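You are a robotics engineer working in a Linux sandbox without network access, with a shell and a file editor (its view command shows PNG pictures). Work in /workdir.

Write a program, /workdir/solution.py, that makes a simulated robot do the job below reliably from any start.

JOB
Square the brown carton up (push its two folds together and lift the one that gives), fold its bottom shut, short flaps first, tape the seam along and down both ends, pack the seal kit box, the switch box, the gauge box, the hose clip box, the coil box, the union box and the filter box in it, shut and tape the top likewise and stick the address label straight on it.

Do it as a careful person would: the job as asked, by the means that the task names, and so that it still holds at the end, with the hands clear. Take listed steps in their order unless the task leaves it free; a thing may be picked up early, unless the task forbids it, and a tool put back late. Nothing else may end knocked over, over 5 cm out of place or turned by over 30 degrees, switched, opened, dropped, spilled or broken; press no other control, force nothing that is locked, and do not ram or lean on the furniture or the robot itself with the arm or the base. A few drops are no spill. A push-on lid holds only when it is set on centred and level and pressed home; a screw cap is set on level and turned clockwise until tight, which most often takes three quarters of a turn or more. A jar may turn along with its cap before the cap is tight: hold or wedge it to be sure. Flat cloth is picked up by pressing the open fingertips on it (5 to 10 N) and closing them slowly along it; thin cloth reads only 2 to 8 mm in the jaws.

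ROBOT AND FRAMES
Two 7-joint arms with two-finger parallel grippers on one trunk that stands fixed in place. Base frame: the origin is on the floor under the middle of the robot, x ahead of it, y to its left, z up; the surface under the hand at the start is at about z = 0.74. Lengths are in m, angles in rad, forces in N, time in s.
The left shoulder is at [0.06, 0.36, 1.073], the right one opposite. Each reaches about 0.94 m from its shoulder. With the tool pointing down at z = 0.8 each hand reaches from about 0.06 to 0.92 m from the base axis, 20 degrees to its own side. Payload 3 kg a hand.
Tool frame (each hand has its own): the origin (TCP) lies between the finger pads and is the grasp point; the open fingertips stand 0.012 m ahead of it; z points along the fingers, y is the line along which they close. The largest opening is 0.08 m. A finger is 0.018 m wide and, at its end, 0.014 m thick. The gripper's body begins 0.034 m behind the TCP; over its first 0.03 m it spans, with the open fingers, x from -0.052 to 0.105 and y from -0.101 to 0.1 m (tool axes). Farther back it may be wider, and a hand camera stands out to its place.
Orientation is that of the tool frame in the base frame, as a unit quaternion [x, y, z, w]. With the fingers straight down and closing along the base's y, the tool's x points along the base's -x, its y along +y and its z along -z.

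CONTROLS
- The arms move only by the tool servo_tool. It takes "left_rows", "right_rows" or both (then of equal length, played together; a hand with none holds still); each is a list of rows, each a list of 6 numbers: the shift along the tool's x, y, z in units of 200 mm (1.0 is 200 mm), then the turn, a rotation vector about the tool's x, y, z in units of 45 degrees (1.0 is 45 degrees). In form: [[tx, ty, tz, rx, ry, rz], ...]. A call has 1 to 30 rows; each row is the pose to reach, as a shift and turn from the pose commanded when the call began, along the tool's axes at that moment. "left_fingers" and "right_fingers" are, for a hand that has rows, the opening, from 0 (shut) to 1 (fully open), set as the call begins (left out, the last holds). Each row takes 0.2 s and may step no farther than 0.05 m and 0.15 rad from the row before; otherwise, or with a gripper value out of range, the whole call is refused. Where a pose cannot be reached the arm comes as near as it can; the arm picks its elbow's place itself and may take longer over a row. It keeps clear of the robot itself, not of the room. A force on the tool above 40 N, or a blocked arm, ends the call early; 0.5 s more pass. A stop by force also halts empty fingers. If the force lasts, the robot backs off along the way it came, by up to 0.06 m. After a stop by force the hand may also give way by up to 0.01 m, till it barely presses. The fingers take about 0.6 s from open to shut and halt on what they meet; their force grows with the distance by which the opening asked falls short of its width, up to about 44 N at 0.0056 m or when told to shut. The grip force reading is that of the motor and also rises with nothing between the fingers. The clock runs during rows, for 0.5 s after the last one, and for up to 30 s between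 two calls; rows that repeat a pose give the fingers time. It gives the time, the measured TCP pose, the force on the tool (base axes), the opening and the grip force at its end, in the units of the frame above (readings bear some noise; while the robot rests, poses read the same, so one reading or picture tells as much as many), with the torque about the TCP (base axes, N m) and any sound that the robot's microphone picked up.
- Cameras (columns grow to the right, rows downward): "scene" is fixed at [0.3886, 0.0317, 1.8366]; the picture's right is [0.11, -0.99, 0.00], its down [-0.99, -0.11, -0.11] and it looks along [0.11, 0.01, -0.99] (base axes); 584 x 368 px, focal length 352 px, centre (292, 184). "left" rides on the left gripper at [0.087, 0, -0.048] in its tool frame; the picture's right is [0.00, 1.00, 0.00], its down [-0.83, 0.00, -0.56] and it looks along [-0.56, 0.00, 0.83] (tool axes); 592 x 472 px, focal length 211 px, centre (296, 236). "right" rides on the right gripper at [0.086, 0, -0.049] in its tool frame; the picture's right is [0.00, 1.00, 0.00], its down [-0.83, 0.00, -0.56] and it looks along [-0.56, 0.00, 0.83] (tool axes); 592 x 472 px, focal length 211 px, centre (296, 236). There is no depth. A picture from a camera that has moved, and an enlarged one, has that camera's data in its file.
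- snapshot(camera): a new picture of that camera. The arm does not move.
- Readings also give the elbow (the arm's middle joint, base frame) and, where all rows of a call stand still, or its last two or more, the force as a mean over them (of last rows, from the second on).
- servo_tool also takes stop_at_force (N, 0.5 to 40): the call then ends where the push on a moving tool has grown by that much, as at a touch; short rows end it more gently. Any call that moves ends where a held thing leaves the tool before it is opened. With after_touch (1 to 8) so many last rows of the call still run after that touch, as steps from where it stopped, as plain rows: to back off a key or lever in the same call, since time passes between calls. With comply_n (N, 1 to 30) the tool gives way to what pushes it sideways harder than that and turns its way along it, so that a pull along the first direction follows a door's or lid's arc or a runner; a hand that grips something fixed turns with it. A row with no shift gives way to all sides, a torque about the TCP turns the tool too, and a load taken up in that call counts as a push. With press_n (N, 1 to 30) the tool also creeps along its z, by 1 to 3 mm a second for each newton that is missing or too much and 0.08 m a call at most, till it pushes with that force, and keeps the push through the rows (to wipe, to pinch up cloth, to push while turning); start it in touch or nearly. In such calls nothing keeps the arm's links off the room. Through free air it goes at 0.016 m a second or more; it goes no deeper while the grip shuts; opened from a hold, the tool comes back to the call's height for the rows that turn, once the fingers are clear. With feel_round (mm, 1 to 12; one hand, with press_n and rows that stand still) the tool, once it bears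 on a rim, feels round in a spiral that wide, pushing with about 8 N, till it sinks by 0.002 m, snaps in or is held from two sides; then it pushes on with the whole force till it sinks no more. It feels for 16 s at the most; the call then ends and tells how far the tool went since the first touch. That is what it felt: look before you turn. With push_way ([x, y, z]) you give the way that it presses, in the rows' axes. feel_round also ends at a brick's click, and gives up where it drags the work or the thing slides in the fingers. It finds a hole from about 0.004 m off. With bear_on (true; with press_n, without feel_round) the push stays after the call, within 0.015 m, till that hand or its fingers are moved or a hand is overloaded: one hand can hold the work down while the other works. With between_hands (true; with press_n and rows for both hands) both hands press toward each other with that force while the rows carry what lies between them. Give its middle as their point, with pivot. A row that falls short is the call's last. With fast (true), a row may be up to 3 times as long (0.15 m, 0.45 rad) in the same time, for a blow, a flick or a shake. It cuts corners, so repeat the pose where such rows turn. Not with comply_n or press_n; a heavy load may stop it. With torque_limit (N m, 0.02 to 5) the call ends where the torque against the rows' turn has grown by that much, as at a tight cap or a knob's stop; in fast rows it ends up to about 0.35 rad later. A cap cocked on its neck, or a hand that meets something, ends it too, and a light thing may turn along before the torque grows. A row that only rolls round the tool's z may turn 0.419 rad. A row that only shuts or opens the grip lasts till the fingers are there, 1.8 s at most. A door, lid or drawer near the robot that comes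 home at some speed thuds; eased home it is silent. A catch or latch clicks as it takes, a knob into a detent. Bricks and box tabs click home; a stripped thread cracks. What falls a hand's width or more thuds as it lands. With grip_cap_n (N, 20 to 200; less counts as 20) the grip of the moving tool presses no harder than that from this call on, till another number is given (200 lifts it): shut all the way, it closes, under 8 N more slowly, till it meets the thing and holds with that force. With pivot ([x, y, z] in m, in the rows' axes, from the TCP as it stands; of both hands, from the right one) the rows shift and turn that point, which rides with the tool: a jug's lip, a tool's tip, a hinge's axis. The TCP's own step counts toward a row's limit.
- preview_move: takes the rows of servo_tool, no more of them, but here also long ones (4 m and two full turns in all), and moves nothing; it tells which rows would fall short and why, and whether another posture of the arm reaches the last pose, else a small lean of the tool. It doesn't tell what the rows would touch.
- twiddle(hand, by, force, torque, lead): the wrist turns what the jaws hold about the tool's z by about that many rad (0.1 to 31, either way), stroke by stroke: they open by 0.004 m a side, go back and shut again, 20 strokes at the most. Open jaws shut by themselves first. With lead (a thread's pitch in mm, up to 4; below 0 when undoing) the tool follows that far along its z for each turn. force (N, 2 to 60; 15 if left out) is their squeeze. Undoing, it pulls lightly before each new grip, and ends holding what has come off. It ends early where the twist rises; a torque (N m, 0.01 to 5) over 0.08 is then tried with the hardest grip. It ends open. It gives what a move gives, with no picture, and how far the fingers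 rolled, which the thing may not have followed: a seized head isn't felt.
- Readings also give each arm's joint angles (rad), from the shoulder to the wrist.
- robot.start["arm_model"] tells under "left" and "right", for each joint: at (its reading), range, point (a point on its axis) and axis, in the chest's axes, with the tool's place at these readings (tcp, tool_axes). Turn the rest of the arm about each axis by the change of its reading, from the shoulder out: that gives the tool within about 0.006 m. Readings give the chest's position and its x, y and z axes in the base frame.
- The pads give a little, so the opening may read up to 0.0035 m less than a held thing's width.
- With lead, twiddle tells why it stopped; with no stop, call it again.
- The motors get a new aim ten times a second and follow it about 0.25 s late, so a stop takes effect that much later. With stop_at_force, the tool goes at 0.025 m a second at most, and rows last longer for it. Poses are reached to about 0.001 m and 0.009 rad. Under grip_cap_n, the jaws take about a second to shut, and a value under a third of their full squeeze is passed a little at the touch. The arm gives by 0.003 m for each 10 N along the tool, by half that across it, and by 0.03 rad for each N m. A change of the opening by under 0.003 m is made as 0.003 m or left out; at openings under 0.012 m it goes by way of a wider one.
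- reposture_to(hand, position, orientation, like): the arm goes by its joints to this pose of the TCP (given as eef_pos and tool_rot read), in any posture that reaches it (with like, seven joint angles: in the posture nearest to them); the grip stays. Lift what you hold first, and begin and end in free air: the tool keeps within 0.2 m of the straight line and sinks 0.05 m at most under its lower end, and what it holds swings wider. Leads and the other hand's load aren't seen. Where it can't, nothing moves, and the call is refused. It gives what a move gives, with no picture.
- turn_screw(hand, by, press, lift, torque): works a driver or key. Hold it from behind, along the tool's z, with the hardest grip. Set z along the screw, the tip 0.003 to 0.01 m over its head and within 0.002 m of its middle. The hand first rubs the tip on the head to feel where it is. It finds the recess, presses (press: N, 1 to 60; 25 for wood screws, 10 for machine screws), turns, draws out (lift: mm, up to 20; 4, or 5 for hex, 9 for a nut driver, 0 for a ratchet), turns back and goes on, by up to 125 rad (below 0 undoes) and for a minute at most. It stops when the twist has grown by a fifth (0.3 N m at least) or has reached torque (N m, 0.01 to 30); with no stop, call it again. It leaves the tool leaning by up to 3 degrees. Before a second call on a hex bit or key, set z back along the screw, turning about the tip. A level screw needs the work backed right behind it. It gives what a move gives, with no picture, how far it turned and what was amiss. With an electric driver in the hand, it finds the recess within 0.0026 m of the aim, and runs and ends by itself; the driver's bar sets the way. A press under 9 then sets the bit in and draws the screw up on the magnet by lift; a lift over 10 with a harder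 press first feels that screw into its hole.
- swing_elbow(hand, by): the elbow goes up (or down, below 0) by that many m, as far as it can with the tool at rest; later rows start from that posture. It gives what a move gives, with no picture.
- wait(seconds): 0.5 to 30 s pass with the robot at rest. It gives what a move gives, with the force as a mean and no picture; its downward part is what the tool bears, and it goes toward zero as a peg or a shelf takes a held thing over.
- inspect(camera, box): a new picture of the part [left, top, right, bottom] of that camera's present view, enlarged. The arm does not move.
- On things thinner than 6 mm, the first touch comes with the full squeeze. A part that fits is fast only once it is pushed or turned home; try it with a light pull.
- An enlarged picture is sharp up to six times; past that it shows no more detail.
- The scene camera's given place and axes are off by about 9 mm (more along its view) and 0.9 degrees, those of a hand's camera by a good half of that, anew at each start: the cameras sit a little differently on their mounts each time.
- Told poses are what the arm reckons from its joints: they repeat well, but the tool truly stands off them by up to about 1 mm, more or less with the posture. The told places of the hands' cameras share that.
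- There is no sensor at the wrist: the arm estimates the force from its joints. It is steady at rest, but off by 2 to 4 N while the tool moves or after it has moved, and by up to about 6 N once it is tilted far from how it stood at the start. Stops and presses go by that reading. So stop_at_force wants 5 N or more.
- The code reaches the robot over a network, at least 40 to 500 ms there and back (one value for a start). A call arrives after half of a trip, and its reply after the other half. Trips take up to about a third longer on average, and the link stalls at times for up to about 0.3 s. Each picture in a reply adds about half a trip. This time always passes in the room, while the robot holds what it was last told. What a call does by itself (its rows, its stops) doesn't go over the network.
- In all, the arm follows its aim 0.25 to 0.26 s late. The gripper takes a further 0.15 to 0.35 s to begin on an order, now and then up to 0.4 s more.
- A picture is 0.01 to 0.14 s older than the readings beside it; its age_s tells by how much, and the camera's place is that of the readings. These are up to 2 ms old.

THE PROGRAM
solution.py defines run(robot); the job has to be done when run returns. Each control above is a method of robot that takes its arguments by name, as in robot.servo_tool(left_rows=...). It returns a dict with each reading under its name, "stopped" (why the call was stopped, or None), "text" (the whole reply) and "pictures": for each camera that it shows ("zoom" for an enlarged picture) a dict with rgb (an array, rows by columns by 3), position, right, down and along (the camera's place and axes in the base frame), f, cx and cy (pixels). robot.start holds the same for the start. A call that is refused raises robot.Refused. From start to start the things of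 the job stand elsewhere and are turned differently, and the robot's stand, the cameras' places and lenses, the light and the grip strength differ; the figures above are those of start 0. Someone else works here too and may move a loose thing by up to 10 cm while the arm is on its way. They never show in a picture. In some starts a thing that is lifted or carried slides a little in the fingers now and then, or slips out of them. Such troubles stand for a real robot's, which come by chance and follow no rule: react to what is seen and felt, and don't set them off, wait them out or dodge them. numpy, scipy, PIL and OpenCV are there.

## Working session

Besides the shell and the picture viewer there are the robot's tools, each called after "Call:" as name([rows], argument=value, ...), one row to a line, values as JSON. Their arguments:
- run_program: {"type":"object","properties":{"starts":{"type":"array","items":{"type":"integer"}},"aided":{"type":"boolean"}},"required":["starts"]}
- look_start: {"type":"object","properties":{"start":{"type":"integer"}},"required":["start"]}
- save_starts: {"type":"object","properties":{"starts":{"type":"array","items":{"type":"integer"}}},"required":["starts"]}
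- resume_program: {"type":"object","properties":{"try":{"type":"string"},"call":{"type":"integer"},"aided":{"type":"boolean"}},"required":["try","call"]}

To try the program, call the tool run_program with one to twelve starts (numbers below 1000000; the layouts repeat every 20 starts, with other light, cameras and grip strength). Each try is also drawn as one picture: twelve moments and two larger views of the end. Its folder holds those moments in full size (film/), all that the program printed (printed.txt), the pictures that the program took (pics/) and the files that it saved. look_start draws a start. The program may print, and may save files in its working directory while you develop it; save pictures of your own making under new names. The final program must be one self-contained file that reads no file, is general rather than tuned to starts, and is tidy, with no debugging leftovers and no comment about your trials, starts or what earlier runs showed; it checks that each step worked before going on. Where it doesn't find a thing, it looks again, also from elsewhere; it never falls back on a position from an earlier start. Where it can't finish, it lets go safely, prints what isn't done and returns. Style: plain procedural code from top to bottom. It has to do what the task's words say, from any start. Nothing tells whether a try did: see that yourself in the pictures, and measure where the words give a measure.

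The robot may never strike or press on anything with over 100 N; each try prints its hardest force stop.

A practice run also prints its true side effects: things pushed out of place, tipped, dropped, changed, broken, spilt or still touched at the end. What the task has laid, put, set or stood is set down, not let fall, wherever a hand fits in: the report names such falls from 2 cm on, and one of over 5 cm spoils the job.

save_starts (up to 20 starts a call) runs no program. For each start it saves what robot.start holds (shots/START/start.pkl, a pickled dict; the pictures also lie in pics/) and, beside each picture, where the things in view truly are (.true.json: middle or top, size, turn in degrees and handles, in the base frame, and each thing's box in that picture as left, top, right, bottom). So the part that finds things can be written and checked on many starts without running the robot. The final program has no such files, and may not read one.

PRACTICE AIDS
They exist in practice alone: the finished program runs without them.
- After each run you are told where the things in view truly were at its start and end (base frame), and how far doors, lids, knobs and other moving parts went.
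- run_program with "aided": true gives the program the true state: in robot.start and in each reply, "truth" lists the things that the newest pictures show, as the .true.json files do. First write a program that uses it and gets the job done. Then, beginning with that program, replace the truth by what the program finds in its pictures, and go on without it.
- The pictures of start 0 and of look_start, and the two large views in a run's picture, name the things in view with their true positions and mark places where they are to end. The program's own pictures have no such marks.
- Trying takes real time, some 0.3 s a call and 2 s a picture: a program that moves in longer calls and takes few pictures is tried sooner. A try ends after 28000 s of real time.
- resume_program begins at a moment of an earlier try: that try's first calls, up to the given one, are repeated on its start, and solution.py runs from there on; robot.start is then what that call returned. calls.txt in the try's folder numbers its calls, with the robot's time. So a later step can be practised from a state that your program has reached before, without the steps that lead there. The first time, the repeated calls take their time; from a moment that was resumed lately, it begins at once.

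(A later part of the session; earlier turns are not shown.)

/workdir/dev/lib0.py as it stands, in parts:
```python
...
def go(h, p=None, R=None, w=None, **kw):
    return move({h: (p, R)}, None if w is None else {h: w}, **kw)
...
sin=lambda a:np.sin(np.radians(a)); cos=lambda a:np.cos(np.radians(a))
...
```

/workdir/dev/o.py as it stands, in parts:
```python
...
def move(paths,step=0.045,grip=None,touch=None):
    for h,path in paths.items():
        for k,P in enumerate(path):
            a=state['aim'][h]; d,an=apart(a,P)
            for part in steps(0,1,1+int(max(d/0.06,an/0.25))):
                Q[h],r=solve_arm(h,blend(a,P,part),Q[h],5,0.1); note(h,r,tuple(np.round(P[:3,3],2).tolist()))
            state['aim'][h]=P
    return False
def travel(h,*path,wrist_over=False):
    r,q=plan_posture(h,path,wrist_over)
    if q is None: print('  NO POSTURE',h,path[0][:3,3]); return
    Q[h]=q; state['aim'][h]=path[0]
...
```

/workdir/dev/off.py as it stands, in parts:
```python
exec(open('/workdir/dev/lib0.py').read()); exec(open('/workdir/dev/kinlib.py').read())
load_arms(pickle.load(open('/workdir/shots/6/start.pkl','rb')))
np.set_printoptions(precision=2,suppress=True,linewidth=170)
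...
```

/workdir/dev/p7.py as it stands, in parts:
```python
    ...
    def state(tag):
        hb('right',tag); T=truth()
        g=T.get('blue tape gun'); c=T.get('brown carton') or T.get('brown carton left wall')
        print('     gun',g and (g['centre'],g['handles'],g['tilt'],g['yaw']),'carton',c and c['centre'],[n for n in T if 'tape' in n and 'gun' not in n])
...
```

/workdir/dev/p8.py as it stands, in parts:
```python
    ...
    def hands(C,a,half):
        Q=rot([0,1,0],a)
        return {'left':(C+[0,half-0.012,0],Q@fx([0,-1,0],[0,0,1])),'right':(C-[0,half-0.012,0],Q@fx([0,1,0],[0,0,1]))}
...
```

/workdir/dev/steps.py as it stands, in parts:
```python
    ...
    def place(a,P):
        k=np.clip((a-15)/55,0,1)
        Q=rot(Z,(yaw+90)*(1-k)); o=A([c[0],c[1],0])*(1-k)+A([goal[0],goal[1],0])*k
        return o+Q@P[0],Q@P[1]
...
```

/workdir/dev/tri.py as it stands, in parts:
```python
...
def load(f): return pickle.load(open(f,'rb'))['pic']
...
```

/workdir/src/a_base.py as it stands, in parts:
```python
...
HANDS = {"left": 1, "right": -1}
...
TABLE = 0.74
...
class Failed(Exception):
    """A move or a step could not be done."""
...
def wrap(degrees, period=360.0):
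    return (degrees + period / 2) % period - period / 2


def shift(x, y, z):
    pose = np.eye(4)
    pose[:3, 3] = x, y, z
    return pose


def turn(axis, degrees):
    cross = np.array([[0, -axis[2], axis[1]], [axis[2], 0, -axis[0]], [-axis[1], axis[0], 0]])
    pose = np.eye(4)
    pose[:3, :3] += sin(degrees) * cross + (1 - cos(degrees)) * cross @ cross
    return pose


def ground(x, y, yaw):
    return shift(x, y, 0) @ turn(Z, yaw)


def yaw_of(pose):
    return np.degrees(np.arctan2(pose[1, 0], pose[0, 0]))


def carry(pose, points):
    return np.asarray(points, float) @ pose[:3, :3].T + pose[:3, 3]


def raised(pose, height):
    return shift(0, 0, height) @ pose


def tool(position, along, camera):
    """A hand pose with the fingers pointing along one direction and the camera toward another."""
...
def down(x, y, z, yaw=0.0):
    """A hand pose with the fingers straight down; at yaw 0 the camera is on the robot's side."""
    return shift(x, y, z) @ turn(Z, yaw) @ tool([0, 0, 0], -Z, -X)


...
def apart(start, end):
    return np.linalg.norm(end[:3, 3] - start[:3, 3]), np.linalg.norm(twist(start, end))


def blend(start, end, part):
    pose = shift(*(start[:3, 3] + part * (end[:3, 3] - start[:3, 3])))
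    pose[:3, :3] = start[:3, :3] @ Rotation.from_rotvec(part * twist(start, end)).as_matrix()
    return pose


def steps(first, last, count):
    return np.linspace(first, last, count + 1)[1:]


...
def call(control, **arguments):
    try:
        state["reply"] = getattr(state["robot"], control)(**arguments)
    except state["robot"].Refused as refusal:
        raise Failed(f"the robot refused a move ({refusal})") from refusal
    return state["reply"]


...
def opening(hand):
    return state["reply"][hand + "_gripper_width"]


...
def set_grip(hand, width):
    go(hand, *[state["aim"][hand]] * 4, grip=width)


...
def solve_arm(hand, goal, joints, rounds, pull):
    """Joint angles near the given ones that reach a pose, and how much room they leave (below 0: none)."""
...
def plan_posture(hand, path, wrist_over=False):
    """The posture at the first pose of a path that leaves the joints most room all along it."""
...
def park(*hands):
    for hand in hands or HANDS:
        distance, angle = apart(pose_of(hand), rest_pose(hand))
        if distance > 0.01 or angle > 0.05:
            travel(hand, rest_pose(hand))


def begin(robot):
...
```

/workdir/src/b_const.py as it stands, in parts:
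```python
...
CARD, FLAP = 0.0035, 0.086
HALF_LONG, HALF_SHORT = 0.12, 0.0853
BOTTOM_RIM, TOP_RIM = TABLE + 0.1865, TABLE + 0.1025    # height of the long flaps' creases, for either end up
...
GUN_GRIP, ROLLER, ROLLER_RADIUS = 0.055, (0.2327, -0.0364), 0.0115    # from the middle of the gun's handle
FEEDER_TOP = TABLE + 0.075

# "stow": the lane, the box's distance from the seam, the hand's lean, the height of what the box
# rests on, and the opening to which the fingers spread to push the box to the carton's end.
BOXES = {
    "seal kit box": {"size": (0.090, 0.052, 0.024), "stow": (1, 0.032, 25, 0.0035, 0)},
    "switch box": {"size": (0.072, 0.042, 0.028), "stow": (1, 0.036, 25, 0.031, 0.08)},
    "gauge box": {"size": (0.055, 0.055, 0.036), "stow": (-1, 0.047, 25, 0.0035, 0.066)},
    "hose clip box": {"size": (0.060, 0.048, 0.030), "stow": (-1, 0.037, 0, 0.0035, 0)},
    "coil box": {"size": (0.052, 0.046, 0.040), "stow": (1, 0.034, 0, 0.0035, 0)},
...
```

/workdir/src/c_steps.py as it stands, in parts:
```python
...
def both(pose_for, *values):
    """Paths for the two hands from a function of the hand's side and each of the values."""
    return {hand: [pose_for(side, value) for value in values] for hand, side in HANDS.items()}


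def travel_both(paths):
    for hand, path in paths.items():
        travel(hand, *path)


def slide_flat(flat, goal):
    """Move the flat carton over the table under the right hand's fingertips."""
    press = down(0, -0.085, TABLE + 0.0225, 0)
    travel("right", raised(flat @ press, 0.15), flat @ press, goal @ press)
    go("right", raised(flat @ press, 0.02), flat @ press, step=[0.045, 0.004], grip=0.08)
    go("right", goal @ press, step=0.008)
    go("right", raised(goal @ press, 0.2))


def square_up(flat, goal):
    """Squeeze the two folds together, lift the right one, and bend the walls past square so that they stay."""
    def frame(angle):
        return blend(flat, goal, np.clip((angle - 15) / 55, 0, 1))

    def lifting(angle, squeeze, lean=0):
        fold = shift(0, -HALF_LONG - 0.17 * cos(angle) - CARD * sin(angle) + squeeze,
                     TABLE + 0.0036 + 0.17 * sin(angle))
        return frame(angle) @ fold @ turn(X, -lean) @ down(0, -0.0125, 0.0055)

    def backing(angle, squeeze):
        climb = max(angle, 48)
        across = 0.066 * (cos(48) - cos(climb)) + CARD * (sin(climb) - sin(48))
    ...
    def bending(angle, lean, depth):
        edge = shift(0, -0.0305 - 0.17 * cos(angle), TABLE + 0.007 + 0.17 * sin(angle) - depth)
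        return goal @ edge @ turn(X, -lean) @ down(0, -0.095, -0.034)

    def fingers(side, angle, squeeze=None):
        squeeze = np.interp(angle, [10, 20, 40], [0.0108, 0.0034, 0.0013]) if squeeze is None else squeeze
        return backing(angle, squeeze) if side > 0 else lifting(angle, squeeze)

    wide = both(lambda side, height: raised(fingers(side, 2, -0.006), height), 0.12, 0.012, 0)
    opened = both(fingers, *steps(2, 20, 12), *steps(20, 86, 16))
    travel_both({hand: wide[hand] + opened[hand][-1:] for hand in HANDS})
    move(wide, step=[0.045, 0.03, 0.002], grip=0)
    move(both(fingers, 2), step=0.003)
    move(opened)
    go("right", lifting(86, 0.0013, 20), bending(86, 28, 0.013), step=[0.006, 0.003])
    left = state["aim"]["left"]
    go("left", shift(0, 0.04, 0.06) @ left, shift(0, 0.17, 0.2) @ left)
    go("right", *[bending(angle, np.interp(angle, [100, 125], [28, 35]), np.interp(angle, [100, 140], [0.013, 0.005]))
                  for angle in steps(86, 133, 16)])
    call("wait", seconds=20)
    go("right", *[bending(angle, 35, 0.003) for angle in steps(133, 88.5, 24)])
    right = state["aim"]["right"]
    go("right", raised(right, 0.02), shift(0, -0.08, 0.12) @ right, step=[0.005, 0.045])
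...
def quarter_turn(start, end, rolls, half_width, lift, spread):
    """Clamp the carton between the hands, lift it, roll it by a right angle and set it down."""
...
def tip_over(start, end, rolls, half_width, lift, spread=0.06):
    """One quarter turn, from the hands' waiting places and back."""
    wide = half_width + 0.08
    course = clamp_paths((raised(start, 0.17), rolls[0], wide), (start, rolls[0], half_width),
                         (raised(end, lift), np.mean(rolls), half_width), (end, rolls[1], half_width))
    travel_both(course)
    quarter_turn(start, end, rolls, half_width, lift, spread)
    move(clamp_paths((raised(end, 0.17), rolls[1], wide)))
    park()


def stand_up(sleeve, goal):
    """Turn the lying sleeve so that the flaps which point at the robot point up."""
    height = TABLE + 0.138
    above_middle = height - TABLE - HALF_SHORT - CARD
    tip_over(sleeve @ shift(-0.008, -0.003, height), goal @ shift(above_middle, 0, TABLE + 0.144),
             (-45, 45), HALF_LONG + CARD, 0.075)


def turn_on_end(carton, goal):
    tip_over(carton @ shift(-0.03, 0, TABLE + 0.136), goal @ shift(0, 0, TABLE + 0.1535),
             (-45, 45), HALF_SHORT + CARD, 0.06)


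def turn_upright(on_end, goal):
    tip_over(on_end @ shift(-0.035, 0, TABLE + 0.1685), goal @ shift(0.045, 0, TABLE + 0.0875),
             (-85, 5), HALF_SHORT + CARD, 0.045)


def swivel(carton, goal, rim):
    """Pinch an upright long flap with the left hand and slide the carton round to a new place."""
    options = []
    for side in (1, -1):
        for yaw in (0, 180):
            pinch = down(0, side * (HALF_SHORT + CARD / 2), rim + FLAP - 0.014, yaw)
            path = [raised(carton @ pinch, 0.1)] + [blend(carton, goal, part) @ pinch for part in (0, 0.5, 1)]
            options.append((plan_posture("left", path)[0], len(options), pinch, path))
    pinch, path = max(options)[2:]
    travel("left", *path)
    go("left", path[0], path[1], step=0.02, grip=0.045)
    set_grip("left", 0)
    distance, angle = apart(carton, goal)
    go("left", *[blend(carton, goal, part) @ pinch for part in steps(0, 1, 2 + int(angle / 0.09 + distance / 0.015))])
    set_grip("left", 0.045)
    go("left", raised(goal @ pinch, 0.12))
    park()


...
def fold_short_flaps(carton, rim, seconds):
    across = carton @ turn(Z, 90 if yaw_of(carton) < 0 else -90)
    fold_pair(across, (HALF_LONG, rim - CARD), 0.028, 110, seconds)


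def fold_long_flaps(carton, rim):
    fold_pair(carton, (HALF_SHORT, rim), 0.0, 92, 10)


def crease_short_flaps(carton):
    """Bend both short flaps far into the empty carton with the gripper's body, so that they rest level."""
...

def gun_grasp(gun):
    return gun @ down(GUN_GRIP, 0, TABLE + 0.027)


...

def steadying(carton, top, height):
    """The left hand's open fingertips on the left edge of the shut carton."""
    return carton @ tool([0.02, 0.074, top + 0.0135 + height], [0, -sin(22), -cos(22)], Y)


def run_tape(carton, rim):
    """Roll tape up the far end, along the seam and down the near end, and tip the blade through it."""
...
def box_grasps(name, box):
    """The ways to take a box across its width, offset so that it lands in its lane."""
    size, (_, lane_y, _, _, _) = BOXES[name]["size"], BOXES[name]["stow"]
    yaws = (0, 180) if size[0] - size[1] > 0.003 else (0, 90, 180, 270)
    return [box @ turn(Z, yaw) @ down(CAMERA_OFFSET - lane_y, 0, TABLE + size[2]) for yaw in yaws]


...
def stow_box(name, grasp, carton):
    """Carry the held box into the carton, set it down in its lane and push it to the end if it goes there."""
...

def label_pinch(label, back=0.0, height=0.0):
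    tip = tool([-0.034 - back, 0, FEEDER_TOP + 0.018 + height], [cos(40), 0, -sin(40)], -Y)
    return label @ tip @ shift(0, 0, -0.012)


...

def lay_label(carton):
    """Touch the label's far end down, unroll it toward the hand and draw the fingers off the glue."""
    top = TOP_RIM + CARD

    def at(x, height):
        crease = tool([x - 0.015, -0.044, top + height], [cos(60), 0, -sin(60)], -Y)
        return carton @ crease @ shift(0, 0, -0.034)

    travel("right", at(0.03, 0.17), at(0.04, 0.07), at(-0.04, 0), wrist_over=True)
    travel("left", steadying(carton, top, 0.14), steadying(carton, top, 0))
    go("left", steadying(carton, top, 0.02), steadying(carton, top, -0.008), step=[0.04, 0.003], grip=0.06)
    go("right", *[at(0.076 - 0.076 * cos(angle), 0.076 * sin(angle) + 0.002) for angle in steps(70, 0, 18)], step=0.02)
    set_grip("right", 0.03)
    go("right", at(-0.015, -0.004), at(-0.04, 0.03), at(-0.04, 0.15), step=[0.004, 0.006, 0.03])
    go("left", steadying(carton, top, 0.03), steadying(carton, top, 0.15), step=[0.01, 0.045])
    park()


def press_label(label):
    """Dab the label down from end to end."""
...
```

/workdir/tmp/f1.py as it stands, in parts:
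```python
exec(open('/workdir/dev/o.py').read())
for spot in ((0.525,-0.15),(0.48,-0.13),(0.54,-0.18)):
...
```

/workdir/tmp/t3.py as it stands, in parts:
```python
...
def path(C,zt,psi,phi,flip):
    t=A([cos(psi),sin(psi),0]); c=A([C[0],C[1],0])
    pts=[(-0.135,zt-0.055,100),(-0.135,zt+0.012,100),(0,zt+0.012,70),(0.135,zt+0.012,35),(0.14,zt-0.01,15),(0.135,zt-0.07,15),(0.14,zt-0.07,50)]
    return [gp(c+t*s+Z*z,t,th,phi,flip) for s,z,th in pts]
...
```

```bash
cd /workdir; python3 - <<'EOF'
import re
s=open('src/c_steps.py').read()
# drop slide_flat
a=s.index('def slide_flat'); b=s.index('def square_up')
s=s[:a]+s[b:]
s=s.replace('''def square_up(flat, goal):
    """Squeeze the two folds together, lift the right one, and bend the walls past square so that they stay."""
    def frame(angle):
        return blend(flat, goal, np.clip((angle - 15) / 55, 0, 1))
''','''def square_up(flat, first, goal):
    """Squeeze the two folds together, lift the right one, and bend the walls past square so that they stay."""
    def frame(angle):
        return blend(flat, goal, np.clip((angle - first - 13) / max(3, 68 - first), 0, 1))
''')
s=s.replace('''    wide = both(lambda side, height: raised(fingers(side, 2, -0.006), height), 0.12, 0.012, 0)
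    opened = both(fingers, *steps(2, 20, 12), *steps(20, 86, 16))
    travel_both({hand: wide[hand] + opened[hand][-1:] for hand in HANDS})
    move(wide, step=[0.045, 0.03, 0.002], grip=0)
    move(both(fingers, 2), step=0.003)
    move(opened)
''','''    def beside(*heights):
        return both(lambda side, height: raised(fingers(side, first, -0.006), height), *heights)

    opened = both(fingers, *[angle for angle in (*steps(2, 20, 12), *steps(20, 86, 16)) if angle > first])
    travel_both({hand: beside(0.16, 0)[hand] + opened[hand][-1:] for hand in HANDS})
    move(beside(0.08), grip=0)
    confirm_carton(*HANDS)
    move(beside(0.012, 0), step=[0.03, 0.002])
    move(both(fingers, first), step=0.003)
    move(opened)
''')
s=s.replace('''    travel_both(course)
    quarter_turn(''','''    travel_both(course)
    confirm_carton(*HANDS)
    quarter_turn(''')
s=s.replace('''def turn_on_end(carton, goal):
''','''def shift_carton(carton, goal, rim):
    """Carry a carton that has no flap to hold it by a short way, without turning it over."""
    height = shift(0, 0, max(rim - 0.05, TABLE + 0.0875))
    tip_over(carton @ height, goal @ height, (5, 5), HALF_SHORT + CARD, 0.02)


def turn_on_end(carton, goal):
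''')
s=s.replace('''    travel("left", *path)
    go("left", path[0], path[1], step=0.02, grip=0.045)
''','''    travel("left", *path)
    confirm_carton("right")
    go("left", path[0], path[1], step=0.02, grip=0.045)
''')
open('src/c_steps.py','w').write(s)
EOF
cat > src/e_job.py <<'EOF'


# ---------------------------------------------------------------- room for the hands

def block(pose, *half_size):
    return np.linalg.inv(pose), np.array(half_size)


def box_block(name, box):
    half = np.array(BOXES[name]["size"]) / 2
    return block(raised(box, TABLE + half[2]), *half)


def carton_block(carton):
    return block(raised(carton, TABLE + 0.095), 0.13, 0.095, 0.095)


def fixed_blocks():
    """The table, and the leaflet that leans back at its far side."""
    leaflet = shift(state["leaflet"], 0.1, TABLE) @ turn(Y, 37) @ shift(0.05, 0, 0.165)
    return [block(shift(0.6, 0, TABLE - 0.5), 1, 1, 0.5), block(leaflet, 0.05, 0.5, 0.165)]


def clearance(points, blocks):
    return min(((np.abs(carry(back, points)) - half).max(axis=1).min() for back, half in blocks), default=1.0)


def hand_points(pose, gap):
    fingers = [[x, side * (gap / 2 + thick), z] for x in (-0.009, 0, 0.009) for side in (1, -1)
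               for thick, z in ((0, 0.012), (0.014, 0.012), (0.024, -0.015))]
    body = [[x, y, z] for z in (-0.034, -0.09)
            for x, y in [(x, y) for x in (-0.032, 0.032) for y in np.linspace(-0.1, 0.1, 5)]
            + [(x, y) for x in (-0.052, 0.07, 0.105) for y in (-0.03, 0.03)]]
    return carry(pose, fingers + body)


def outline_points(pose, half_x, half_y):
    grid = np.linspace(-1, 1, 15)
    return carry(pose, [[half_x * x, half_y * y, TABLE + 0.01] for x in grid for y in grid])


def spot(yaw, left=0.0):
    return ground(state["spot"][0], state["spot"][1] + left, yaw)


def choose_spot():
    """The work place: well on the table, clear of the tape gun, and where both arms reach well."""
    state["spot"] = (float(np.clip(state["edge"] + 0.12, 0.48, 0.54)),
                     float(np.clip(state["gun"][1, 3] + 0.33, -0.18, -0.1)))


# ---------------------------------------------------------------- boxes

def grasp_width(name, box, grasp):
    return float(np.abs(box[:3, :2].T @ grasp[:3, 1]) @ BOXES[name]["size"][:2])


def finger_gap(width):
    return min(0.08, width + 0.018)


def best_grasp(name, box, grasps, blocks):
    """Of the grasps that the left arm reaches, the one with most room round the hand; None if none has any."""
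    rated = []
    for index, grasp in enumerate(grasps):
        gap = finger_gap(grasp_width(name, box, grasp))
        room = clearance(np.vstack([hand_points(raised(grasp, height), gap) for height in (0, 0.05)]), blocks)
        if room > 0.002:
            slack = plan_posture("left", [raised(grasp, 0.2), grasp])[0]
            if slack > 0.05:
                rated.append((min(room, 0.012) + 0.02 * min(slack, 0.3) - 0.001 * grasp[0, 0] - 0.03 * grasp[2, 2], -index))
    return grasps[-max(rated)[1]] if rated else None


def other_boxes(name):
    return [box_block(other, box) for other, box in state["boxes"].items() if other != name]


def any_grasps(name, box):
    size = BOXES[name]["size"]
    return [box @ turn(Z, yaw) @ shift(0, 0, TABLE + size[2] - 0.004) @ turn(Y, lean) @ down(0, 0, 0)
            for yaw in (0, 180, 90, 270) if yaw % 180 == 0 or size[0] < 0.065 for lean in (0, 15, 28)]


def pick_box(name, grasps_for, blocks):
    """Take a box, looking at it once more from close above. Gives its pose and the grasp."""
    box = state["boxes"][name]
    grasp = best_grasp(name, box, grasps_for(name, box), blocks)
    if grasp is None:
        raise Failed(f"no room to grasp the {name}")
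    offset, width = np.linalg.inv(box) @ grasp, grasp_width(name, box, grasp)
    travel("left", raised(grasp, TABLE + 0.265 - grasp[2, 3]), grasp)
    go("left", raised(grasp, 0.075), grip=finger_gap(width))
    box = confirm_box(name)
    grasp = box @ offset
    go("left", raised(grasp, 0.03), step=0.02)
    if go("left", grasp, step=0.005, touch=12):
        raise Failed(f"the fingers came down on something at the {name}")
    set_grip("left", 0)
    if not -0.006 < opening("left") - width < 0.003:
        raise Failed(f"the fingers did not close on the {name}")
    return box, grasp


def free_place(name):
    """A place on the table to the left of the work, as far as can be from the other boxes."""
    others = np.array([box[:2, 3] for other, box in state["boxes"].items() if other != name] + [[9, 9]])
    places = [(x, y) for x in np.arange(state["edge"] + 0.06, state["leaflet"] - 0.13, 0.015)
              for y in np.arange(state["spot"][1] + 0.27, state["side"] - 0.06, 0.015)]
    return max(places, key=lambda place: min(np.linalg.norm(others - place, axis=1).min(), 0.11)
               - 0.03 * np.hypot(place[0] - 0.5, place[1] - 0.25))


def move_aside(name, blocks):
    box, grasp = pick_box(name, any_grasps, blocks + other_boxes(name))
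    x, y = free_place(name)
    goal = shift(x - box[0, 3], y - box[1, 3], 0.001) @ grasp
    go("left", raised(grasp, 0.02), raised(grasp, 0.06), raised(goal, 0.06), raised(goal, 0.012), goal,
       step=[0.012, 0.02, 0.03, 0.02, 0.004])
    set_grip("left", finger_gap(opening("left")))
    go("left", raised(goal, 0.2), step=0.03)
    state["boxes"][name] = shift(x - box[0, 3], y - box[1, 3], 0) @ box


def in_the_way(name):
    """Whether a box lies where the carton is to be worked on, or where it could not be taken later."""
    box, flat = state["boxes"][name], state["carton"]
    swept = [outline_points(blend(flat, spot(0), part), 0.137, 0.125) for part in np.linspace(0, 1, 5)]
    swept += [outline_points(blend(flat, spot(0), part) @ shift(0, 0.133, 0), 0.012, 0.012) for part in np.linspace(0, 1, 9)]
    swept += [outline_points(spot(yaw), 0.135, 0.1) for yaw in range(0, 180, 20)]
    if clearance(np.vstack(swept[1:]), [box_block(name, box)]) < 0.004:
        return True
    later = [box_block(other, state["boxes"][other]) for other in list(BOXES)[list(BOXES).index(name) + 1:]]
    return best_grasp(name, box, box_grasps(name, box), fixed_blocks() + later + [carton_block(spot(PACKING_YAW))]) is None


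def clear_space():
    for name in BOXES:
        if in_the_way(name):
            carry_out(f"move the {name} aside", lambda: move_aside(name, fixed_blocks()),
                      lambda: see_box(name) and not in_the_way(name))


def pack_box(name):
    place_carton(spot(PACKING_YAW), TOP_RIM)
    blocks = fixed_blocks() + [carton_block(state["carton"])]
    box = state["boxes"][name]
    if best_grasp(name, box, box_grasps(name, box), blocks + other_boxes(name)) is None:
        move_aside(name, blocks)
    grasp = pick_box(name, box_grasps, blocks + other_boxes(name))[1]
    stow_box(name, grasp, state["carton"])


def is_packed(name):
    if see_inside(name):
        del state["boxes"][name]
        return True
    if not see_box(name):
        raise Failed(f"the {name} is nowhere to be seen")
    return False


# ---------------------------------------------------------------- the job

def back_off():
    """Let go and lift both hands clear of the work."""
    for hand in HANDS:
        pose = state["aim"][hand] = state["aim"][hand]
        if hand == "right" and state.get("armed"):
            go(hand, raised(pose, max(0, TABLE + 0.39 - pose[2, 3])), step=0.02)
            continue
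        if pose[2, 3] < TABLE + 0.35:
            set_grip(hand, min(0.08, opening(hand) + 0.015))
            back = pose @ shift(0, 0, -0.025)
            go(hand, back, raised(back, max(0, TABLE + 0.35 - back[2, 3])), step=[0.008, 0.025])
        park(hand)


def carry_out(task, step, done):
    """Do a step, and again if need be, till the cameras show that it worked."""
    for _ in range(4):
        try:
            step()
        except Failed as failure:
            print(f"While trying to {task}: {failure}.")
            back_off()
        if done():
            return
    raise Failed(f"could not {task}")


def stands_at(goal):
    carton = state["carton"]
    return apart(carton, goal)[0] < 0.025 and abs(wrap(yaw_of(carton) - yaw_of(goal), 180)) < 7


def place_carton(goal, rim):
    """Bring the standing carton to a pose: by a long flap while they stand up, else between the hands."""
    def step():
        carton = state["carton"] @ turn(Z, 180 * round(wrap(yaw_of(goal) - yaw_of(state["carton"])) / 180))
        (swivel if max(state["long"]) < 20 else shift_carton)(carton, goal, rim)

    if not stands_at(goal):
        carry_out("bring the carton into place", step, lambda: see_carton({state["lie"]: goal}) and stands_at(goal))
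    state["carton"] = state["carton"] @ turn(Z, 180 * round(wrap(yaw_of(goal) - yaw_of(state["carton"])) / 180))


def work_at(task, goal, rim, action, done):
    """Do something to the standing carton at a given pose, and look at the outcome."""
    def step():
        place_carton(goal, rim)
        action(state["carton"])

    carry_out(task, step, lambda: see_carton({state["lie"]: state["carton"]}) and done())


def square_carton():
    carry_out("square the carton up", lambda: square_up(state["carton"], min(state["rack"], 78), spot(0)),
              lambda: see_carton({"lying": spot(0)}) and abs(state["rack"] - 90) < 8)


def stand_carton():
    carry_out("stand the carton bottom up", lambda: stand_up(state["carton"], spot(0)),
              lambda: see_carton({"bottom up": spot(90), "lying": spot(0)}) == "bottom up")


def shut_bottom():
    def fold_long(carton):
        if max(state["long"]) < 15:
            crease_short_flaps(carton)
        fold_long_flaps(carton, BOTTOM_RIM)

    work_at("fold the short bottom flaps", spot(90), BOTTOM_RIM,
            lambda carton: fold_short_flaps(carton, BOTTOM_RIM, 3), lambda: min(state["short"]) > 35)
    work_at("fold the long bottom flaps", spot(TAPING_YAW), BOTTOM_RIM, fold_long, lambda: min(state["long"]) > 35)


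def tape_seam(end, goal, rim):
    def tape(carton):
        if not state.get("armed"):
            take_gun()
        run_tape(carton, rim)
        return_gun()

    work_at(f"tape the {end}", goal, rim, tape, lambda: min(state["long"]) > 80 and see_tape(rim))


def tape_bottom():
    tape_seam("bottom", spot(TAPING_YAW), BOTTOM_RIM)


def turn_over():
    def step():
        place_carton(spot(0), BOTTOM_RIM)
        turn_on_end(state["carton"], spot(0))

    carry_out("tip the carton on its end", step,
              lambda: see_carton({"on end": spot(0), "bottom up": spot(0)}) == "on end")
    carry_out("stand the carton upright", lambda: turn_upright(state["carton"], spot(PACKING_YAW)),
              lambda: see_carton({"upright": spot(PACKING_YAW), "on end": spot(0)}) == "upright")


def pack_boxes():
    for name in BOXES:
        carry_out(f"pack the {name}", lambda: pack_box(name), lambda: is_packed(name))


def top_spot(yaw):
    return ground(state["spot"][0], -0.07, yaw)


def shut_top():
    work_at("fold the short top flaps", top_spot(-90), TOP_RIM,
            lambda carton: fold_short_flaps(carton, TOP_RIM, 15), lambda: min(state["short"]) > 35)
    work_at("fold the long top flaps", top_spot(TAPING_YAW), TOP_RIM, fold_top_long_flaps, lambda: min(state["long"]) > 30)


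def tape_top():
    tape_seam("top", top_spot(TAPING_YAW), TOP_RIM)


def stick_label():
    def step():
        place_carton(top_spot(TAPING_YAW), TOP_RIM)
        take_label()
        lay_label(state["carton"])

    carry_out("stick the label on", step, lambda: see_carton({"upright": state["carton"]}) and see_label_on_carton())
    press_label(state["label"])


STAGES = [
    ("looking the table over", survey),
    ("making room", clear_space),
    ("squaring the carton up", square_carton),
    ("standing it bottom up", stand_carton),
    ("folding the bottom shut", shut_bottom),
    ("taping the bottom", tape_bottom),
    ("turning the carton over", turn_over),
    ("packing the boxes", pack_boxes),
    ("folding the top shut", shut_top),
    ("taping the top", tape_top),
    ("sticking the label on", stick_label),
]


def run(robot):
    begin(robot)
    for index, (_, stage) in enumerate(STAGES):
        try:
            stage()
        except Failed as failure:
            print(f"Stopped: {failure}. Not done: {', '.join(name for name, _ in STAGES[index:])}.")
            return
    print("The carton is packed, taped and labelled.")
EOF
python3 - <<'EOF'
s=open('/workdir/src/c_steps.py').read()
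a=s.index('def gun_grasp'); b=s.index('def steadying')
s=s[:a]+'''def gun_grasp():
    return state["gun"] @ down(GUN_GRIP, 0, TABLE + 0.027)


def take_gun():
    """Take the tape gun by its handle, looking at it from above and once more from close by."""
    travel("right", raised(gun_grasp(), 0.25), gun_grasp())
    see_gun()
    go("right", raised(gun_grasp(), 0.1), grip=0.05)
    confirm_gun()
    go("right", raised(gun_grasp(), 0.035), step=0.03)
    if go("right", gun_grasp(), step=0.006, touch=12):
        raise Failed("the fingers came down on something at the tape gun")
    set_grip("right", 0)
    if not 0.016 < opening("right") < 0.026:
        raise Failed("the fingers did not close on the tape gun's handle")
    state["armed"] = True
    go("right", raised(gun_grasp(), 0.04), raised(gun_grasp(), 0.36), step=[0.01, 0.04])


def return_gun():
    grasp = gun_grasp()
    go("right", raised(grasp, 0.36), raised(grasp, 0.03), step=0.035)
    go("right", raised(grasp, -0.003), step=0.004, touch=8)
    set_grip("right", 0.05)
    state["armed"] = False
    go("right", raised(grasp, 0.25))
    park("right")


'''+s[b:]
a=s.index('def label_pinch'); b=s.index('def lay_label')
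s=s[:a]+'''def label_pinch(back=0.0, height=0.0):
    tip = tool([-0.034 - back, 0, FEEDER_TOP + 0.018 + height], [cos(40), 0, -sin(40)], -Y)
    return state["label"] @ tip @ shift(0, 0, -0.012)


def take_label():
    """Pinch the end that overhangs the feeder and lift the label off."""
    see_label()
    travel("right", label_pinch(0.03, 0.08), label_pinch(0.03), label_pinch(), wrist_over=True)
    confirm_label()
    go("right", label_pinch(0.03), label_pinch(0, -0.008), label_pinch(), step=[0.03, 0.008, 0.004], grip=0.05)
    set_grip("right", 0)
    go("right", label_pinch(0, 0.03), label_pinch(0, 0.17), step=[0.006, 0.025])


'''+s[b:]
open('/workdir/src/c_steps.py','w').write(s)
s=open('/workdir/src/b_const.py').read()
s=s.replace('FEEDER_TOP = TABLE + 0.075\n','FEEDER_TOP = TABLE + 0.075\nTAPING_YAW, PACKING_YAW = 30, -20\n')
open('/workdir/src/b_const.py','w').write(s)
EOF
grep -n "def run" -A45 dev/p21.py | head -90
```

```text
1:def run(robot):
2-    begin(robot); load_arms(robot.start)
3-    c=A([0.79,-0.30,0.815]); u=A([1.,0,0]); end=c-0.057*u; h='right'
4-    def P(tip,b):
5-        R=fx(u*cos(b)-Z*sin(b),np.cross(u,Z)); return A(tip)-0.012*R[:,2],R
6-    def st(tag):
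7-        hb(h,tag); print('    ',S['r'][h+'_joint angles']); pic=snap('left'); tprint('address'); zoom_at('left',pic,pose(h)[0]+0.04*u,100,'z_'+tag)
8-    hinge=end+0.038*u; b=40
9-    tip=end+0.023*u+0.018*Z
10-    p,R=P(tip+[-0.03,0,0.07],b); q,e=ik(h,p,R,[1.24,1.3,-1.15,1.9,2.6,0.53,-3.04],pull=0.02); print(q,e)
11-    repost(h,p,R,q)
12-    peek('left',A([0.66,0.0,0.90]),A([0.66,-0.24,0.8]),'v0')
13-    go(h,*P(tip+[-0.03,0,0.0],b),w=0.05); go(h,*P(tip+[0,0,-0.008],b),step=0.008); st('1at')
14-    go(h,*P(tip,b),step=0.004); go(h,w=0); go(h); st('2shut')
15-    go(h,*P(tip+[0,0,0.03],b),step=0.006); go(h,*P(tip+[0,0,0.1],b),step=0.02); st('2up')
16-    H=A([0.53,-0.18,0.7545]); b=60
17-    def arc(dx,dz): return P(H+u*dx+Z*dz+0.022*(-u*cos(b)+Z*sin(b)),b)
18-    p,R=arc(0.03,0.15); q,e=ik(h,p,R,[1.2,0.8,-1.0,2.4,1.9,0.6,-2.4],pull=0.02); print(q,e)
19-    repost(h,p,R,q); st('3over')
20-    play({h:[arc(0.076-0.076*cos(a),0.076*sin(a)+0.002) for a in L(65,45,4)]}); st('4touch')
21-    play({h:[arc(0.076-0.076*cos(a),0.076*sin(a)+0.002) for a in L(45,25,6)]}); st('4touch2')
22-    play({h:[arc(0.076-0.076*cos(a),0.076*sin(a)+0.001) for a in L(25,0,6)]}); st('5laid')
23-    go(h,w=0.03); go(h); st('6open')
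24-    go(h,*arc(-0.015,-0.004),step=0.004); st('7back')
25-    go(h,*arc(-0.04,0.03),step=0.008); st('8away')
26-    go(h,*arc(-0.04,0.1)); st('9away')
```

```bash
cd /workdir; cat > dev/log.py <<'EOF'


# ================= DEV logging
import pickle, base64, traceback
DEV = dict(n=0, k=0, T={}, stage='')
np.set_printoptions(precision=3, suppress=True, linewidth=200)
_call = call
def call(control, **a):
    DEV['n'] += 1
    try:
        r = _call(control, **a)
    except Failed:
        DEV['n'] -= 1
        print('      REFUSED', control, a.get('hand'), np.round(a.get('position', [0]), 3))
        raise
    snd = [v for k, v in r.items() if 'sound' in k and v]
    if r['stopped'] or snd:
        print('      call %d t=%.0f %s: %s %s' % (DEV['n'], r['t'], control, (r['stopped'] or '')[:150], snd or ''), 'L', r['left_eef_pos'], r['left_ft_force'], 'R', r['right_eef_pos'], r['right_ft_force'])
    if 'fell short' in r['text'] or 'falls short' in r['text']:
        print('      call %d' % DEV['n'], [l for l in r['text'].split('\n') if 'short' in l][:2])
    for h in HANDS:
        f = np.linalg.norm(r[h + '_ft_force'])
        if f > 27: print('      call %d force %s %.0f at' % (DEV['n'], h, f), r[h + '_eef_pos'])
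    if r.get('pictures'):
        for cam, pic in r['pictures'].items():
            d = {k: v for k, v in pic.items() if k != 'rgb'}
            src = a.get('camera')
            d.update(png=cv2.imencode('.png', pic['rgb'][..., ::-1])[1], truth=r.get('truth'), cam=src, zoom=cam == 'zoom', tag=DEV.get('tag'), stage=DEV['stage'], k=DEV['k'],
                     hands={h: pose_of(h) for h in HANDS}, gaps={h: opening(h) for h in HANDS}, t=r['t'], n=DEV['n'])
            pickle.dump(d, open('v%03d_%s_%s.pkl' % (DEV['n'], DEV.get('tag'), src), 'wb'))
        DEV['T'].update({t['name']: t for t in r.get('truth') or []})
    return r

def _wrap_stage(i, name, fn):
    def stage():
        if i < DEV.get('from', 0): return
        if i > DEV.get('upto', 99): raise SystemExit
        DEV['stage'] = i
        print('== stage %d %s: call %d t=%.0f' % (i, name, DEV['n'], state['reply']['t']))
        pickle.dump(dict(n=DEV['n'], state={k: v for k, v in state.items() if k not in ('robot', 'reply')}), open('state%d.pkl' % i, 'wb'))
        fn()
    return name, stage
STAGES[:] = [_wrap_stage(i, *s) for i, s in enumerate(STAGES)]
_begin = begin
def begin(robot):
    if RESUME:
        saved = pickle.loads(base64.b64decode(RESUME[1]))
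        state.update(saved['state'], robot=robot, reply=robot.start)
        DEV.update(n=saved['n']); DEV['from'] = RESUME[0]
    else:
        _begin(robot)
    DEV['upto'] = UPTO
_run = run
def run(robot):
    try: _run(robot)
    except SystemExit: pass
    print('== end: call %d t=%.0f' % (DEV['n'], state['reply']['t']))
EOF
cat > dev/hooks.py <<'EOF'


# ================= DEV truth hooks
def look(*cams, tag):
    DEV['tag'] = tag; DEV['k'] += 1; DEV['T'] = {}
    for c in cams: call('snapshot', camera=c)
    return DEV['T']

def truth_carton(T, guess):
    w = {n[13:].split()[0]: np.array(v['centre']) for n, v in T.items() if n.endswith('wall')}
    if 'brown carton' in T: w['front'] = np.array(T['brown carton']['centre'])
    rack = [v['now'] if 'back' in n else 180 - v['now'] for n, v in T.items() if n.endswith('wall')]
    rack = 180 - rack[0] if rack else 90
    now = {n[13:]: v['now'] for n, v in T.items() if n.endswith('flap')}
    if 'front' in w and w['front'][2] < 0.75:
        yaw = wrap(T['brown carton']['yaw'] + 90, 180)
        return 'lying', ground(*w['front'][:2], yaw), rack, [0], [0]
    pairs = [(a, b) for a, b in (('left', 'right'), ('front', 'back')) if a in w and b in w]
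    if not pairs: return None
    a, b = pairs[0]; c = (w[a] + w[b]) / 2; d = w[a] - w[b]
    lie = 'bottom up' if c[2] > 0.87 else 'on end' if c[2] > 0.84 else 'upright' if c[2] < 0.81 else 'other'
    if lie == 'on end':
        if 'front' not in w or 'back' not in w: return None
        d = w['front'] - w['back']; yaw = wrap(np.degrees(np.arctan2(d[1], d[0])) + 90, 180)
    else:
        yaw = np.degrees(np.arctan2(d[1], d[0])) + (90 if a == 'front' else 0)
        yaw += (rack - 90) * 0
    yaw = guess + wrap(yaw - guess, 180)
    end = 'bottom' if lie == 'bottom up' else 'top'
    short = [v for n, v in now.items() if end in n and n.split()[0] in ('left', 'right')] or [-1]
    long = [v for n, v in now.items() if end in n and n.split()[0] in ('front', 'back')] or [-1]
    return lie, ground(*c[:2], yaw), rack, short, long

def see_carton(guesses):
    park()
    T = look('left', 'right', 'scene', tag='carton')
    got = truth_carton(T, yaw_of(next(iter(guesses.values()))))
    if got is None: raise Failed('truth has no carton')
    state['lie'], state['carton'], state['rack'], state['short'], state['long'] = got
    print('   seen', state['lie'], state['carton'][:2, 3], 'yaw %.1f rack %.1f' % (yaw_of(state['carton']), state['rack']), 'short', state['short'], 'long', state['long'], 't=%.0f' % state['reply']['t'])
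    return state['lie']

def confirm_carton(*hands):
    T = look(*hands, 'scene', tag='confirm')
    got = truth_carton(T, yaw_of(state['carton']))
    if got and apart(got[1], state['carton'])[0] > 0.008: raise Failed('the carton has been moved')

def take_boxes(T):
    for n in BOXES:
        if n in T and n in state['boxes']:
            state['boxes'][n] = ground(*T[n]['centre'][:2], T[n]['yaw'])
            if T[n]['tilt'] > 5: print('   TILTED', T[n])

def take_others(T):
    if 'blue tape gun' in T: state['gun'] = ground(*T['blue tape gun']['handles'][0][:2], T['blue tape gun']['yaw'])
    if 'address label' in T: state['label'] = ground(*T['address label']['centre'][:2], wrap(T['address label']['yaw'] + 90, 180))

def survey():
    high = {'left': down(0.42, 0.24, TABLE + 0.44), 'right': down(0.44, -0.34, TABLE + 0.44)}
    for h in HANDS: travel(h, high[h])
    T = look('left', 'right', 'scene', tag='survey')
    state['boxes'] = {n: None for n in BOXES}; take_boxes(T); take_others(T)
    state['lie'], state['carton'], state['rack'], state['short'], state['long'] = truth_carton(T, 0)
    dx = state['gun'][0, 3] - 0.487; dy = state['gun'][1, 3] + 0.478
    state.update(edge=0.38 + dx, leaflet=0.82 + dx, side=0.55 + dy)
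    choose_spot(); print('   spot', state['spot'], 'offset', round(dx, 3), round(dy, 3))
    middle = state['carton'] @ shift(0, -0.085, 0)
    for h in HANDS:
        for yaw, z in ((50, 0.36), (-40, 0.28), (-130, 0.36)):
            travel(h, ground(*middle[:2, 3], yaw) @ down(-0.06, 0, TABLE + z))
            look(h, tag='calib')
        travel(h, high[h])

def see_box(name):
    park()
    T = look('left', 'right', 'scene', tag='box'); take_boxes(T)
    return name in T

def confirm_box(name):
    old = state['boxes'][name]
    T = look('left', tag='near' + name.split()[0]); take_boxes(T)
    new = state['boxes'][name]
    if name not in T or apart(old, new)[0] > 0.02: raise Failed(f'the {name} has been moved')
    period = 180 if BOXES[name]['size'][0] - BOXES[name]['size'][1] > 0.003 else 90
    return ground(*new[:2, 3], yaw_of(old) + wrap(yaw_of(new) - yaw_of(old), period))

def see_inside(name):
    T = look('left', 'right', 'scene', tag='inside' + name.split()[0])
    got = truth_carton(T, yaw_of(state['carton']))
    if got: state['carton'] = got[1]
    if name not in T: return False
    p = carry(np.linalg.inv(state['carton']), T[name]['centre'])
    print('   %s at' % name, p, 'yaw %.0f tilt %.0f' % (wrap(T[name]['yaw'] - yaw_of(state['carton']), 180), T[name]['tilt']), 'carton', state['carton'][:2, 3], '%.1f' % yaw_of(state['carton']), 't=%.0f' % state['reply']['t'])
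    return abs(p[0]) < 0.12 and abs(p[1]) < 0.085

def see_gun(): take_others(look('right', tag='gun'))
def confirm_gun():
    old = state['gun']; take_others(look('right', tag='neargun'))
    if apart(old, state['gun'])[0] > 0.02: raise Failed('the gun has been moved')
def see_label():
    travel('right', state['label'] @ down(-0.08, 0, TABLE + 0.25))
    take_others(look('right', tag='label'))
def confirm_label(): take_others(look('right', tag='nearlabel'))
def see_tape(rim): return True
def see_label_on_carton():
    take_others(DEV['T']); print('   label', DEV['T'].get('address label'), carry(np.linalg.inv(state['carton']), state['label'][:3, 3]))
    return True
EOF
cat > dev/build.py <<'EOF'
"""build.py [final] [truth] [from=RUN:STAGE] [upto=N]"""
import sys,base64,glob,os
a=sys.argv[1:]; opt=dict(x.split('=') for x in a if '=' in x)
R=lambda f:open('/workdir/'+f).read()
parts=['src/a_base.py','src/b_const.py','src/c_steps.py']+(['dev/hooks.py'] if 'truth' in a else ['src/d_vision.py'])+['src/e_job.py']
s=''.join(map(R,parts))
if 'final' not in a:
    res=None
    if 'from' in opt:
        run,st=opt['from'].split(':'); f=glob.glob('/workdir/runs/%s_*/state%s.pkl'%(run,st))[0]
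        import pickle; print('resume',os.path.basename(os.path.dirname(f)),'call',pickle.load(open(f,'rb'))['n'])
        res=(int(st),base64.b64encode(open(f,'rb').read()).decode())
    s+='\nRESUME=%r\nUPTO=%s\n'%(res,opt.get('upto',99))+R('dev/log.py')
    if 'extra' in opt: s+=R('dev/'+opt['extra']+'.py')
open('/workdir/solution.py','w').write(s); compile(s,'solution.py','exec')
EOF
python3 dev/build.py truth
cat > dev/o.py <<'EOF'
import pickle,types,time,sys,json,glob
for f in ('a_base','b_const','c_steps'): exec(open('/workdir/src/%s.py'%f).read())
exec(open('/workdir/dev/hooks.py').read()); exec(open('/workdir/src/e_job.py').read())
np.set_printoptions(precision=2,suppress=True,linewidth=170)
begin(types.SimpleNamespace(start=pickle.load(open('/workdir/shots/6/start.pkl','rb'))))
# kinematic dry run: follow every move with the local IK
Q={h:np.array(state['reply'][h+'_joint angles']) for h in HANDS}; LOW={}
def note(h,r,tag):
    if r<LOW.get(h,(9,))[0]: LOW[h]=(round(float(r),2),tag,Q[h].copy())
def move(paths,step=0.045,grip=None,touch=None):
    for h,path in paths.items():
        for k,P in enumerate(path):
            a=state['aim'][h]; d,an=apart(a,P)
            for part in steps(0,1,1+int(max(d/0.06,an/0.25))):
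                Q[h],r=solve_arm(h,blend(a,P,part),Q[h],5,0.1); note(h,r,tuple(np.round(P[:3,3],2).tolist()))
            state['aim'][h]=P
    return False
def travel(h,*path,wrist_over=False):
    r,q=plan_posture(h,path,wrist_over)
    if q is None: print('  NO POSTURE',h,path[0][:3,3]); return
    Q[h]=q; state['aim'][h]=path[0]
def call(*a,**k): pass
def pose_of(h): return state['aim'][h]
def confirm_carton(*h): pass
def rep(tag):
    print(tag,*['%s %s'%(h[0],v) for h,v in sorted(LOW.items())]); LOW.clear()
EOF
cat > tmp/f2.py <<'EOF'
exec(open('/workdir/dev/o.py').read())
state['spot']=(0.5,-0.15)
park(); shift_carton(spot(30),spot(0),BOTTOM_RIM); rep('shift')
turn_on_end(spot(0),spot(0)); rep('end')
shift_carton(top_spot(30),top_spot(0),TOP_RIM); rep('shift')
EOF
python3 tmp/f2.py
```

```text
shift l (0.09, (0.45, -0.07, 0.87), array([0.62, 0.39, 0.11, 2.43, 2.77, 1.08, 0.16])) r (0.45, (0.57, -0.27, 0.87), array([-0.17,  0.61, -0.05,  1.69,  0.91,  1.99,  0.71]))
end l (0.45, (0.47, -0.01, 0.87), array([ 0.38,  0.11,  0.03,  2.51,  1.99,  1.2 , -0.31])) r (0.45, (0.47, -0.29, 0.87), array([-0.38,  0.1 , -0.02,  2.52,  1.27,  1.6 , -0.29]))
shift l (0.21, (0.43, 0.05, 0.82), array([ 0.53, -0.03, -0.05,  2.83,  2.49,  1.11,  0.29])) r (0.45, (0.57, -0.19, 0.82), array([-0.05,  0.66, -0.04,  1.73,  1.  ,  1.84,  0.69]))
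```

```bash
cd /workdir; python3 - <<'EOF'
s=open('src/c_steps.py').read()
s=s.replace('''    height = shift(0, 0, max(rim - 0.05, TABLE + 0.0875))
    tip_over(carton @ height, goal @ height, (5, 5), HALF_SHORT + CARD, 0.02)''','''    height, roll = (shift(0, 0, TABLE + 0.136), 25) if rim == BOTTOM_RIM else (shift(0, 0, TABLE + 0.0875), 5)
    tip_over(carton @ height, goal @ height, (roll, roll), HALF_SHORT + CARD, 0.02)''')
open('src/c_steps.py','w').write(s)
EOF
python3 dev/build.py truth
```

```text
(no output)
```

Call:
run_program(starts=[6], aided=true)

```text
start 6: the program crashed; ended at 4 s after 3 calls; force stops 0; side effects: none; picture: runs/062_start6/film.png
truly, at the start (base frame, m): brown carton middle [0.56, -0.015, 0.742], turned -90.0 degrees; seal kit box middle [0.486, 0.382, 0.752], turned 154.0 degrees; brown carton inside top [0.515, -0.015, 0.828], turned -90.0 degrees; switch box middle [0.606, 0.164, 0.754], turned -69.0 degrees; gauge box middle [0.777, 0.327, 0.758], turned 170.0 degrees; hose clip box middle [0.631, 0.281, 0.755], turned 81.0 degrees; coil box middle [0.767, 0.029, 0.76], turned 60.0 degrees; union box middle [0.738, 0.112, 0.753], turned 97.0 degrees; filter box middle [0.439, 0.289, 0.759], turned 90.0 degrees; address label middle [0.79, -0.3, 0.815], turned -90.0 degrees; brown carton back top flap middle [0.654, -0.185, 0.752], turned to 0.0 degrees (shut 90.0, open 0.0); brown carton back wall middle [0.56, -0.185, 0.752], turned to 178.0 degrees (shut 90.0, open 0.0); brown carton back bottom flap middle [0.466, -0.185, 0.752], turned to 0.0 degrees (shut 90.0, open 0.0); label feeder middle [0.816, -0.3, 0.777], turned -90.0 degrees; blue tape gun middle [0.579, -0.453, 0.769], turned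 5.0 degrees; brown carton front top flap middle [0.654, -0.015, 0.742], turned to 0.0 degrees (shut 90.0, open 0.0)
truly, at the end (base frame, m): seal kit box middle [0.486, 0.382, 0.752], turned 154.0 degrees; brown carton inside top [0.515, -0.015, 0.828], turned -90.0 degrees; switch box middle [0.606, 0.164, 0.754], turned -69.0 degrees; gauge box middle [0.777, 0.327, 0.758], turned 170.0 degrees; hose clip box middle [0.631, 0.281, 0.755], turned 81.0 degrees; coil box middle [0.767, 0.029, 0.76], turned 60.0 degrees; union box middle [0.738, 0.112, 0.753], turned 97.0 degrees; filter box middle [0.439, 0.289, 0.759], turned 90.0 degrees; address label middle [0.79, -0.3, 0.815], turned -90.0 degrees
truly, parts that move: brown carton back top flap turns from 90 (shut) to 0 (open) degrees: 0 at the start, 0 to 0 on the way, 0 at the end; brown carton back wall turns from 90 (shut) to 0 (open) degrees: 178 at the start, 178 to 178 on the way, 178 at the end; brown carton back bottom flap turns from 90 (shut) to 0 (open) degrees: 0 at the start, 0 to 0 on the way, 0 at the end; brown carton front top flap turns from 90 (shut) to 0 (open) degrees: 0 at the start, 0 to 0 on the way, 0 at the end
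== stage 0 looking the table over: call 0 t=0
Traceback (most recent call last):
  File "solution.py", line 1156, in run
    try: _run(robot)
         ~~~~^^^^^^^
  File "solution.py", line 1094, in run
    stage()
    ~~~~~^^
  File "solution.py", line 1142, in stage
    fn()
    ~~^^
  File "solution.py", line 737, in survey
    T = look('left', 'right', 'scene', tag='survey')
  File "solution.py", line 682, in look
    for c in cams: call('snapshot', camera=c)
                   ~~~~^^^^^^^^^^^^^^^^^^^^^^
  File "solution.py", line 1123, in call
    f = np.linalg.norm(r[h + '_ft_force'])
                       ~^^^^^^^^^^^^^^^^^
KeyError: 'left_ft_force'
```

```bash
cd /workdir; python3 - <<'EOF'
s=open('src/a_base.py').read()
s=s.replace('''        state["reply"] = getattr(state["robot"], control)(**arguments)
    except state["robot"].Refused as refusal:
        raise Failed(f"the robot refused a move ({refusal})") from refusal
    return state["reply"]''','''        reply = getattr(state["robot"], control)(**arguments)
    except state["robot"].Refused as refusal:
        raise Failed(f"the robot refused a move ({refusal})") from refusal
    state["reply"] = {**state["reply"], **reply}
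    return reply''')
open('src/a_base.py','w').write(s)
s=open('dev/log.py').read()
s=s.replace("np.linalg.norm(r[h + '_ft_force'])","np.linalg.norm(r.get(h + '_ft_force', 0))")
open('dev/log.py','w').write(s)
EOF
python3 dev/build.py truth
```

```text
(no output)
```

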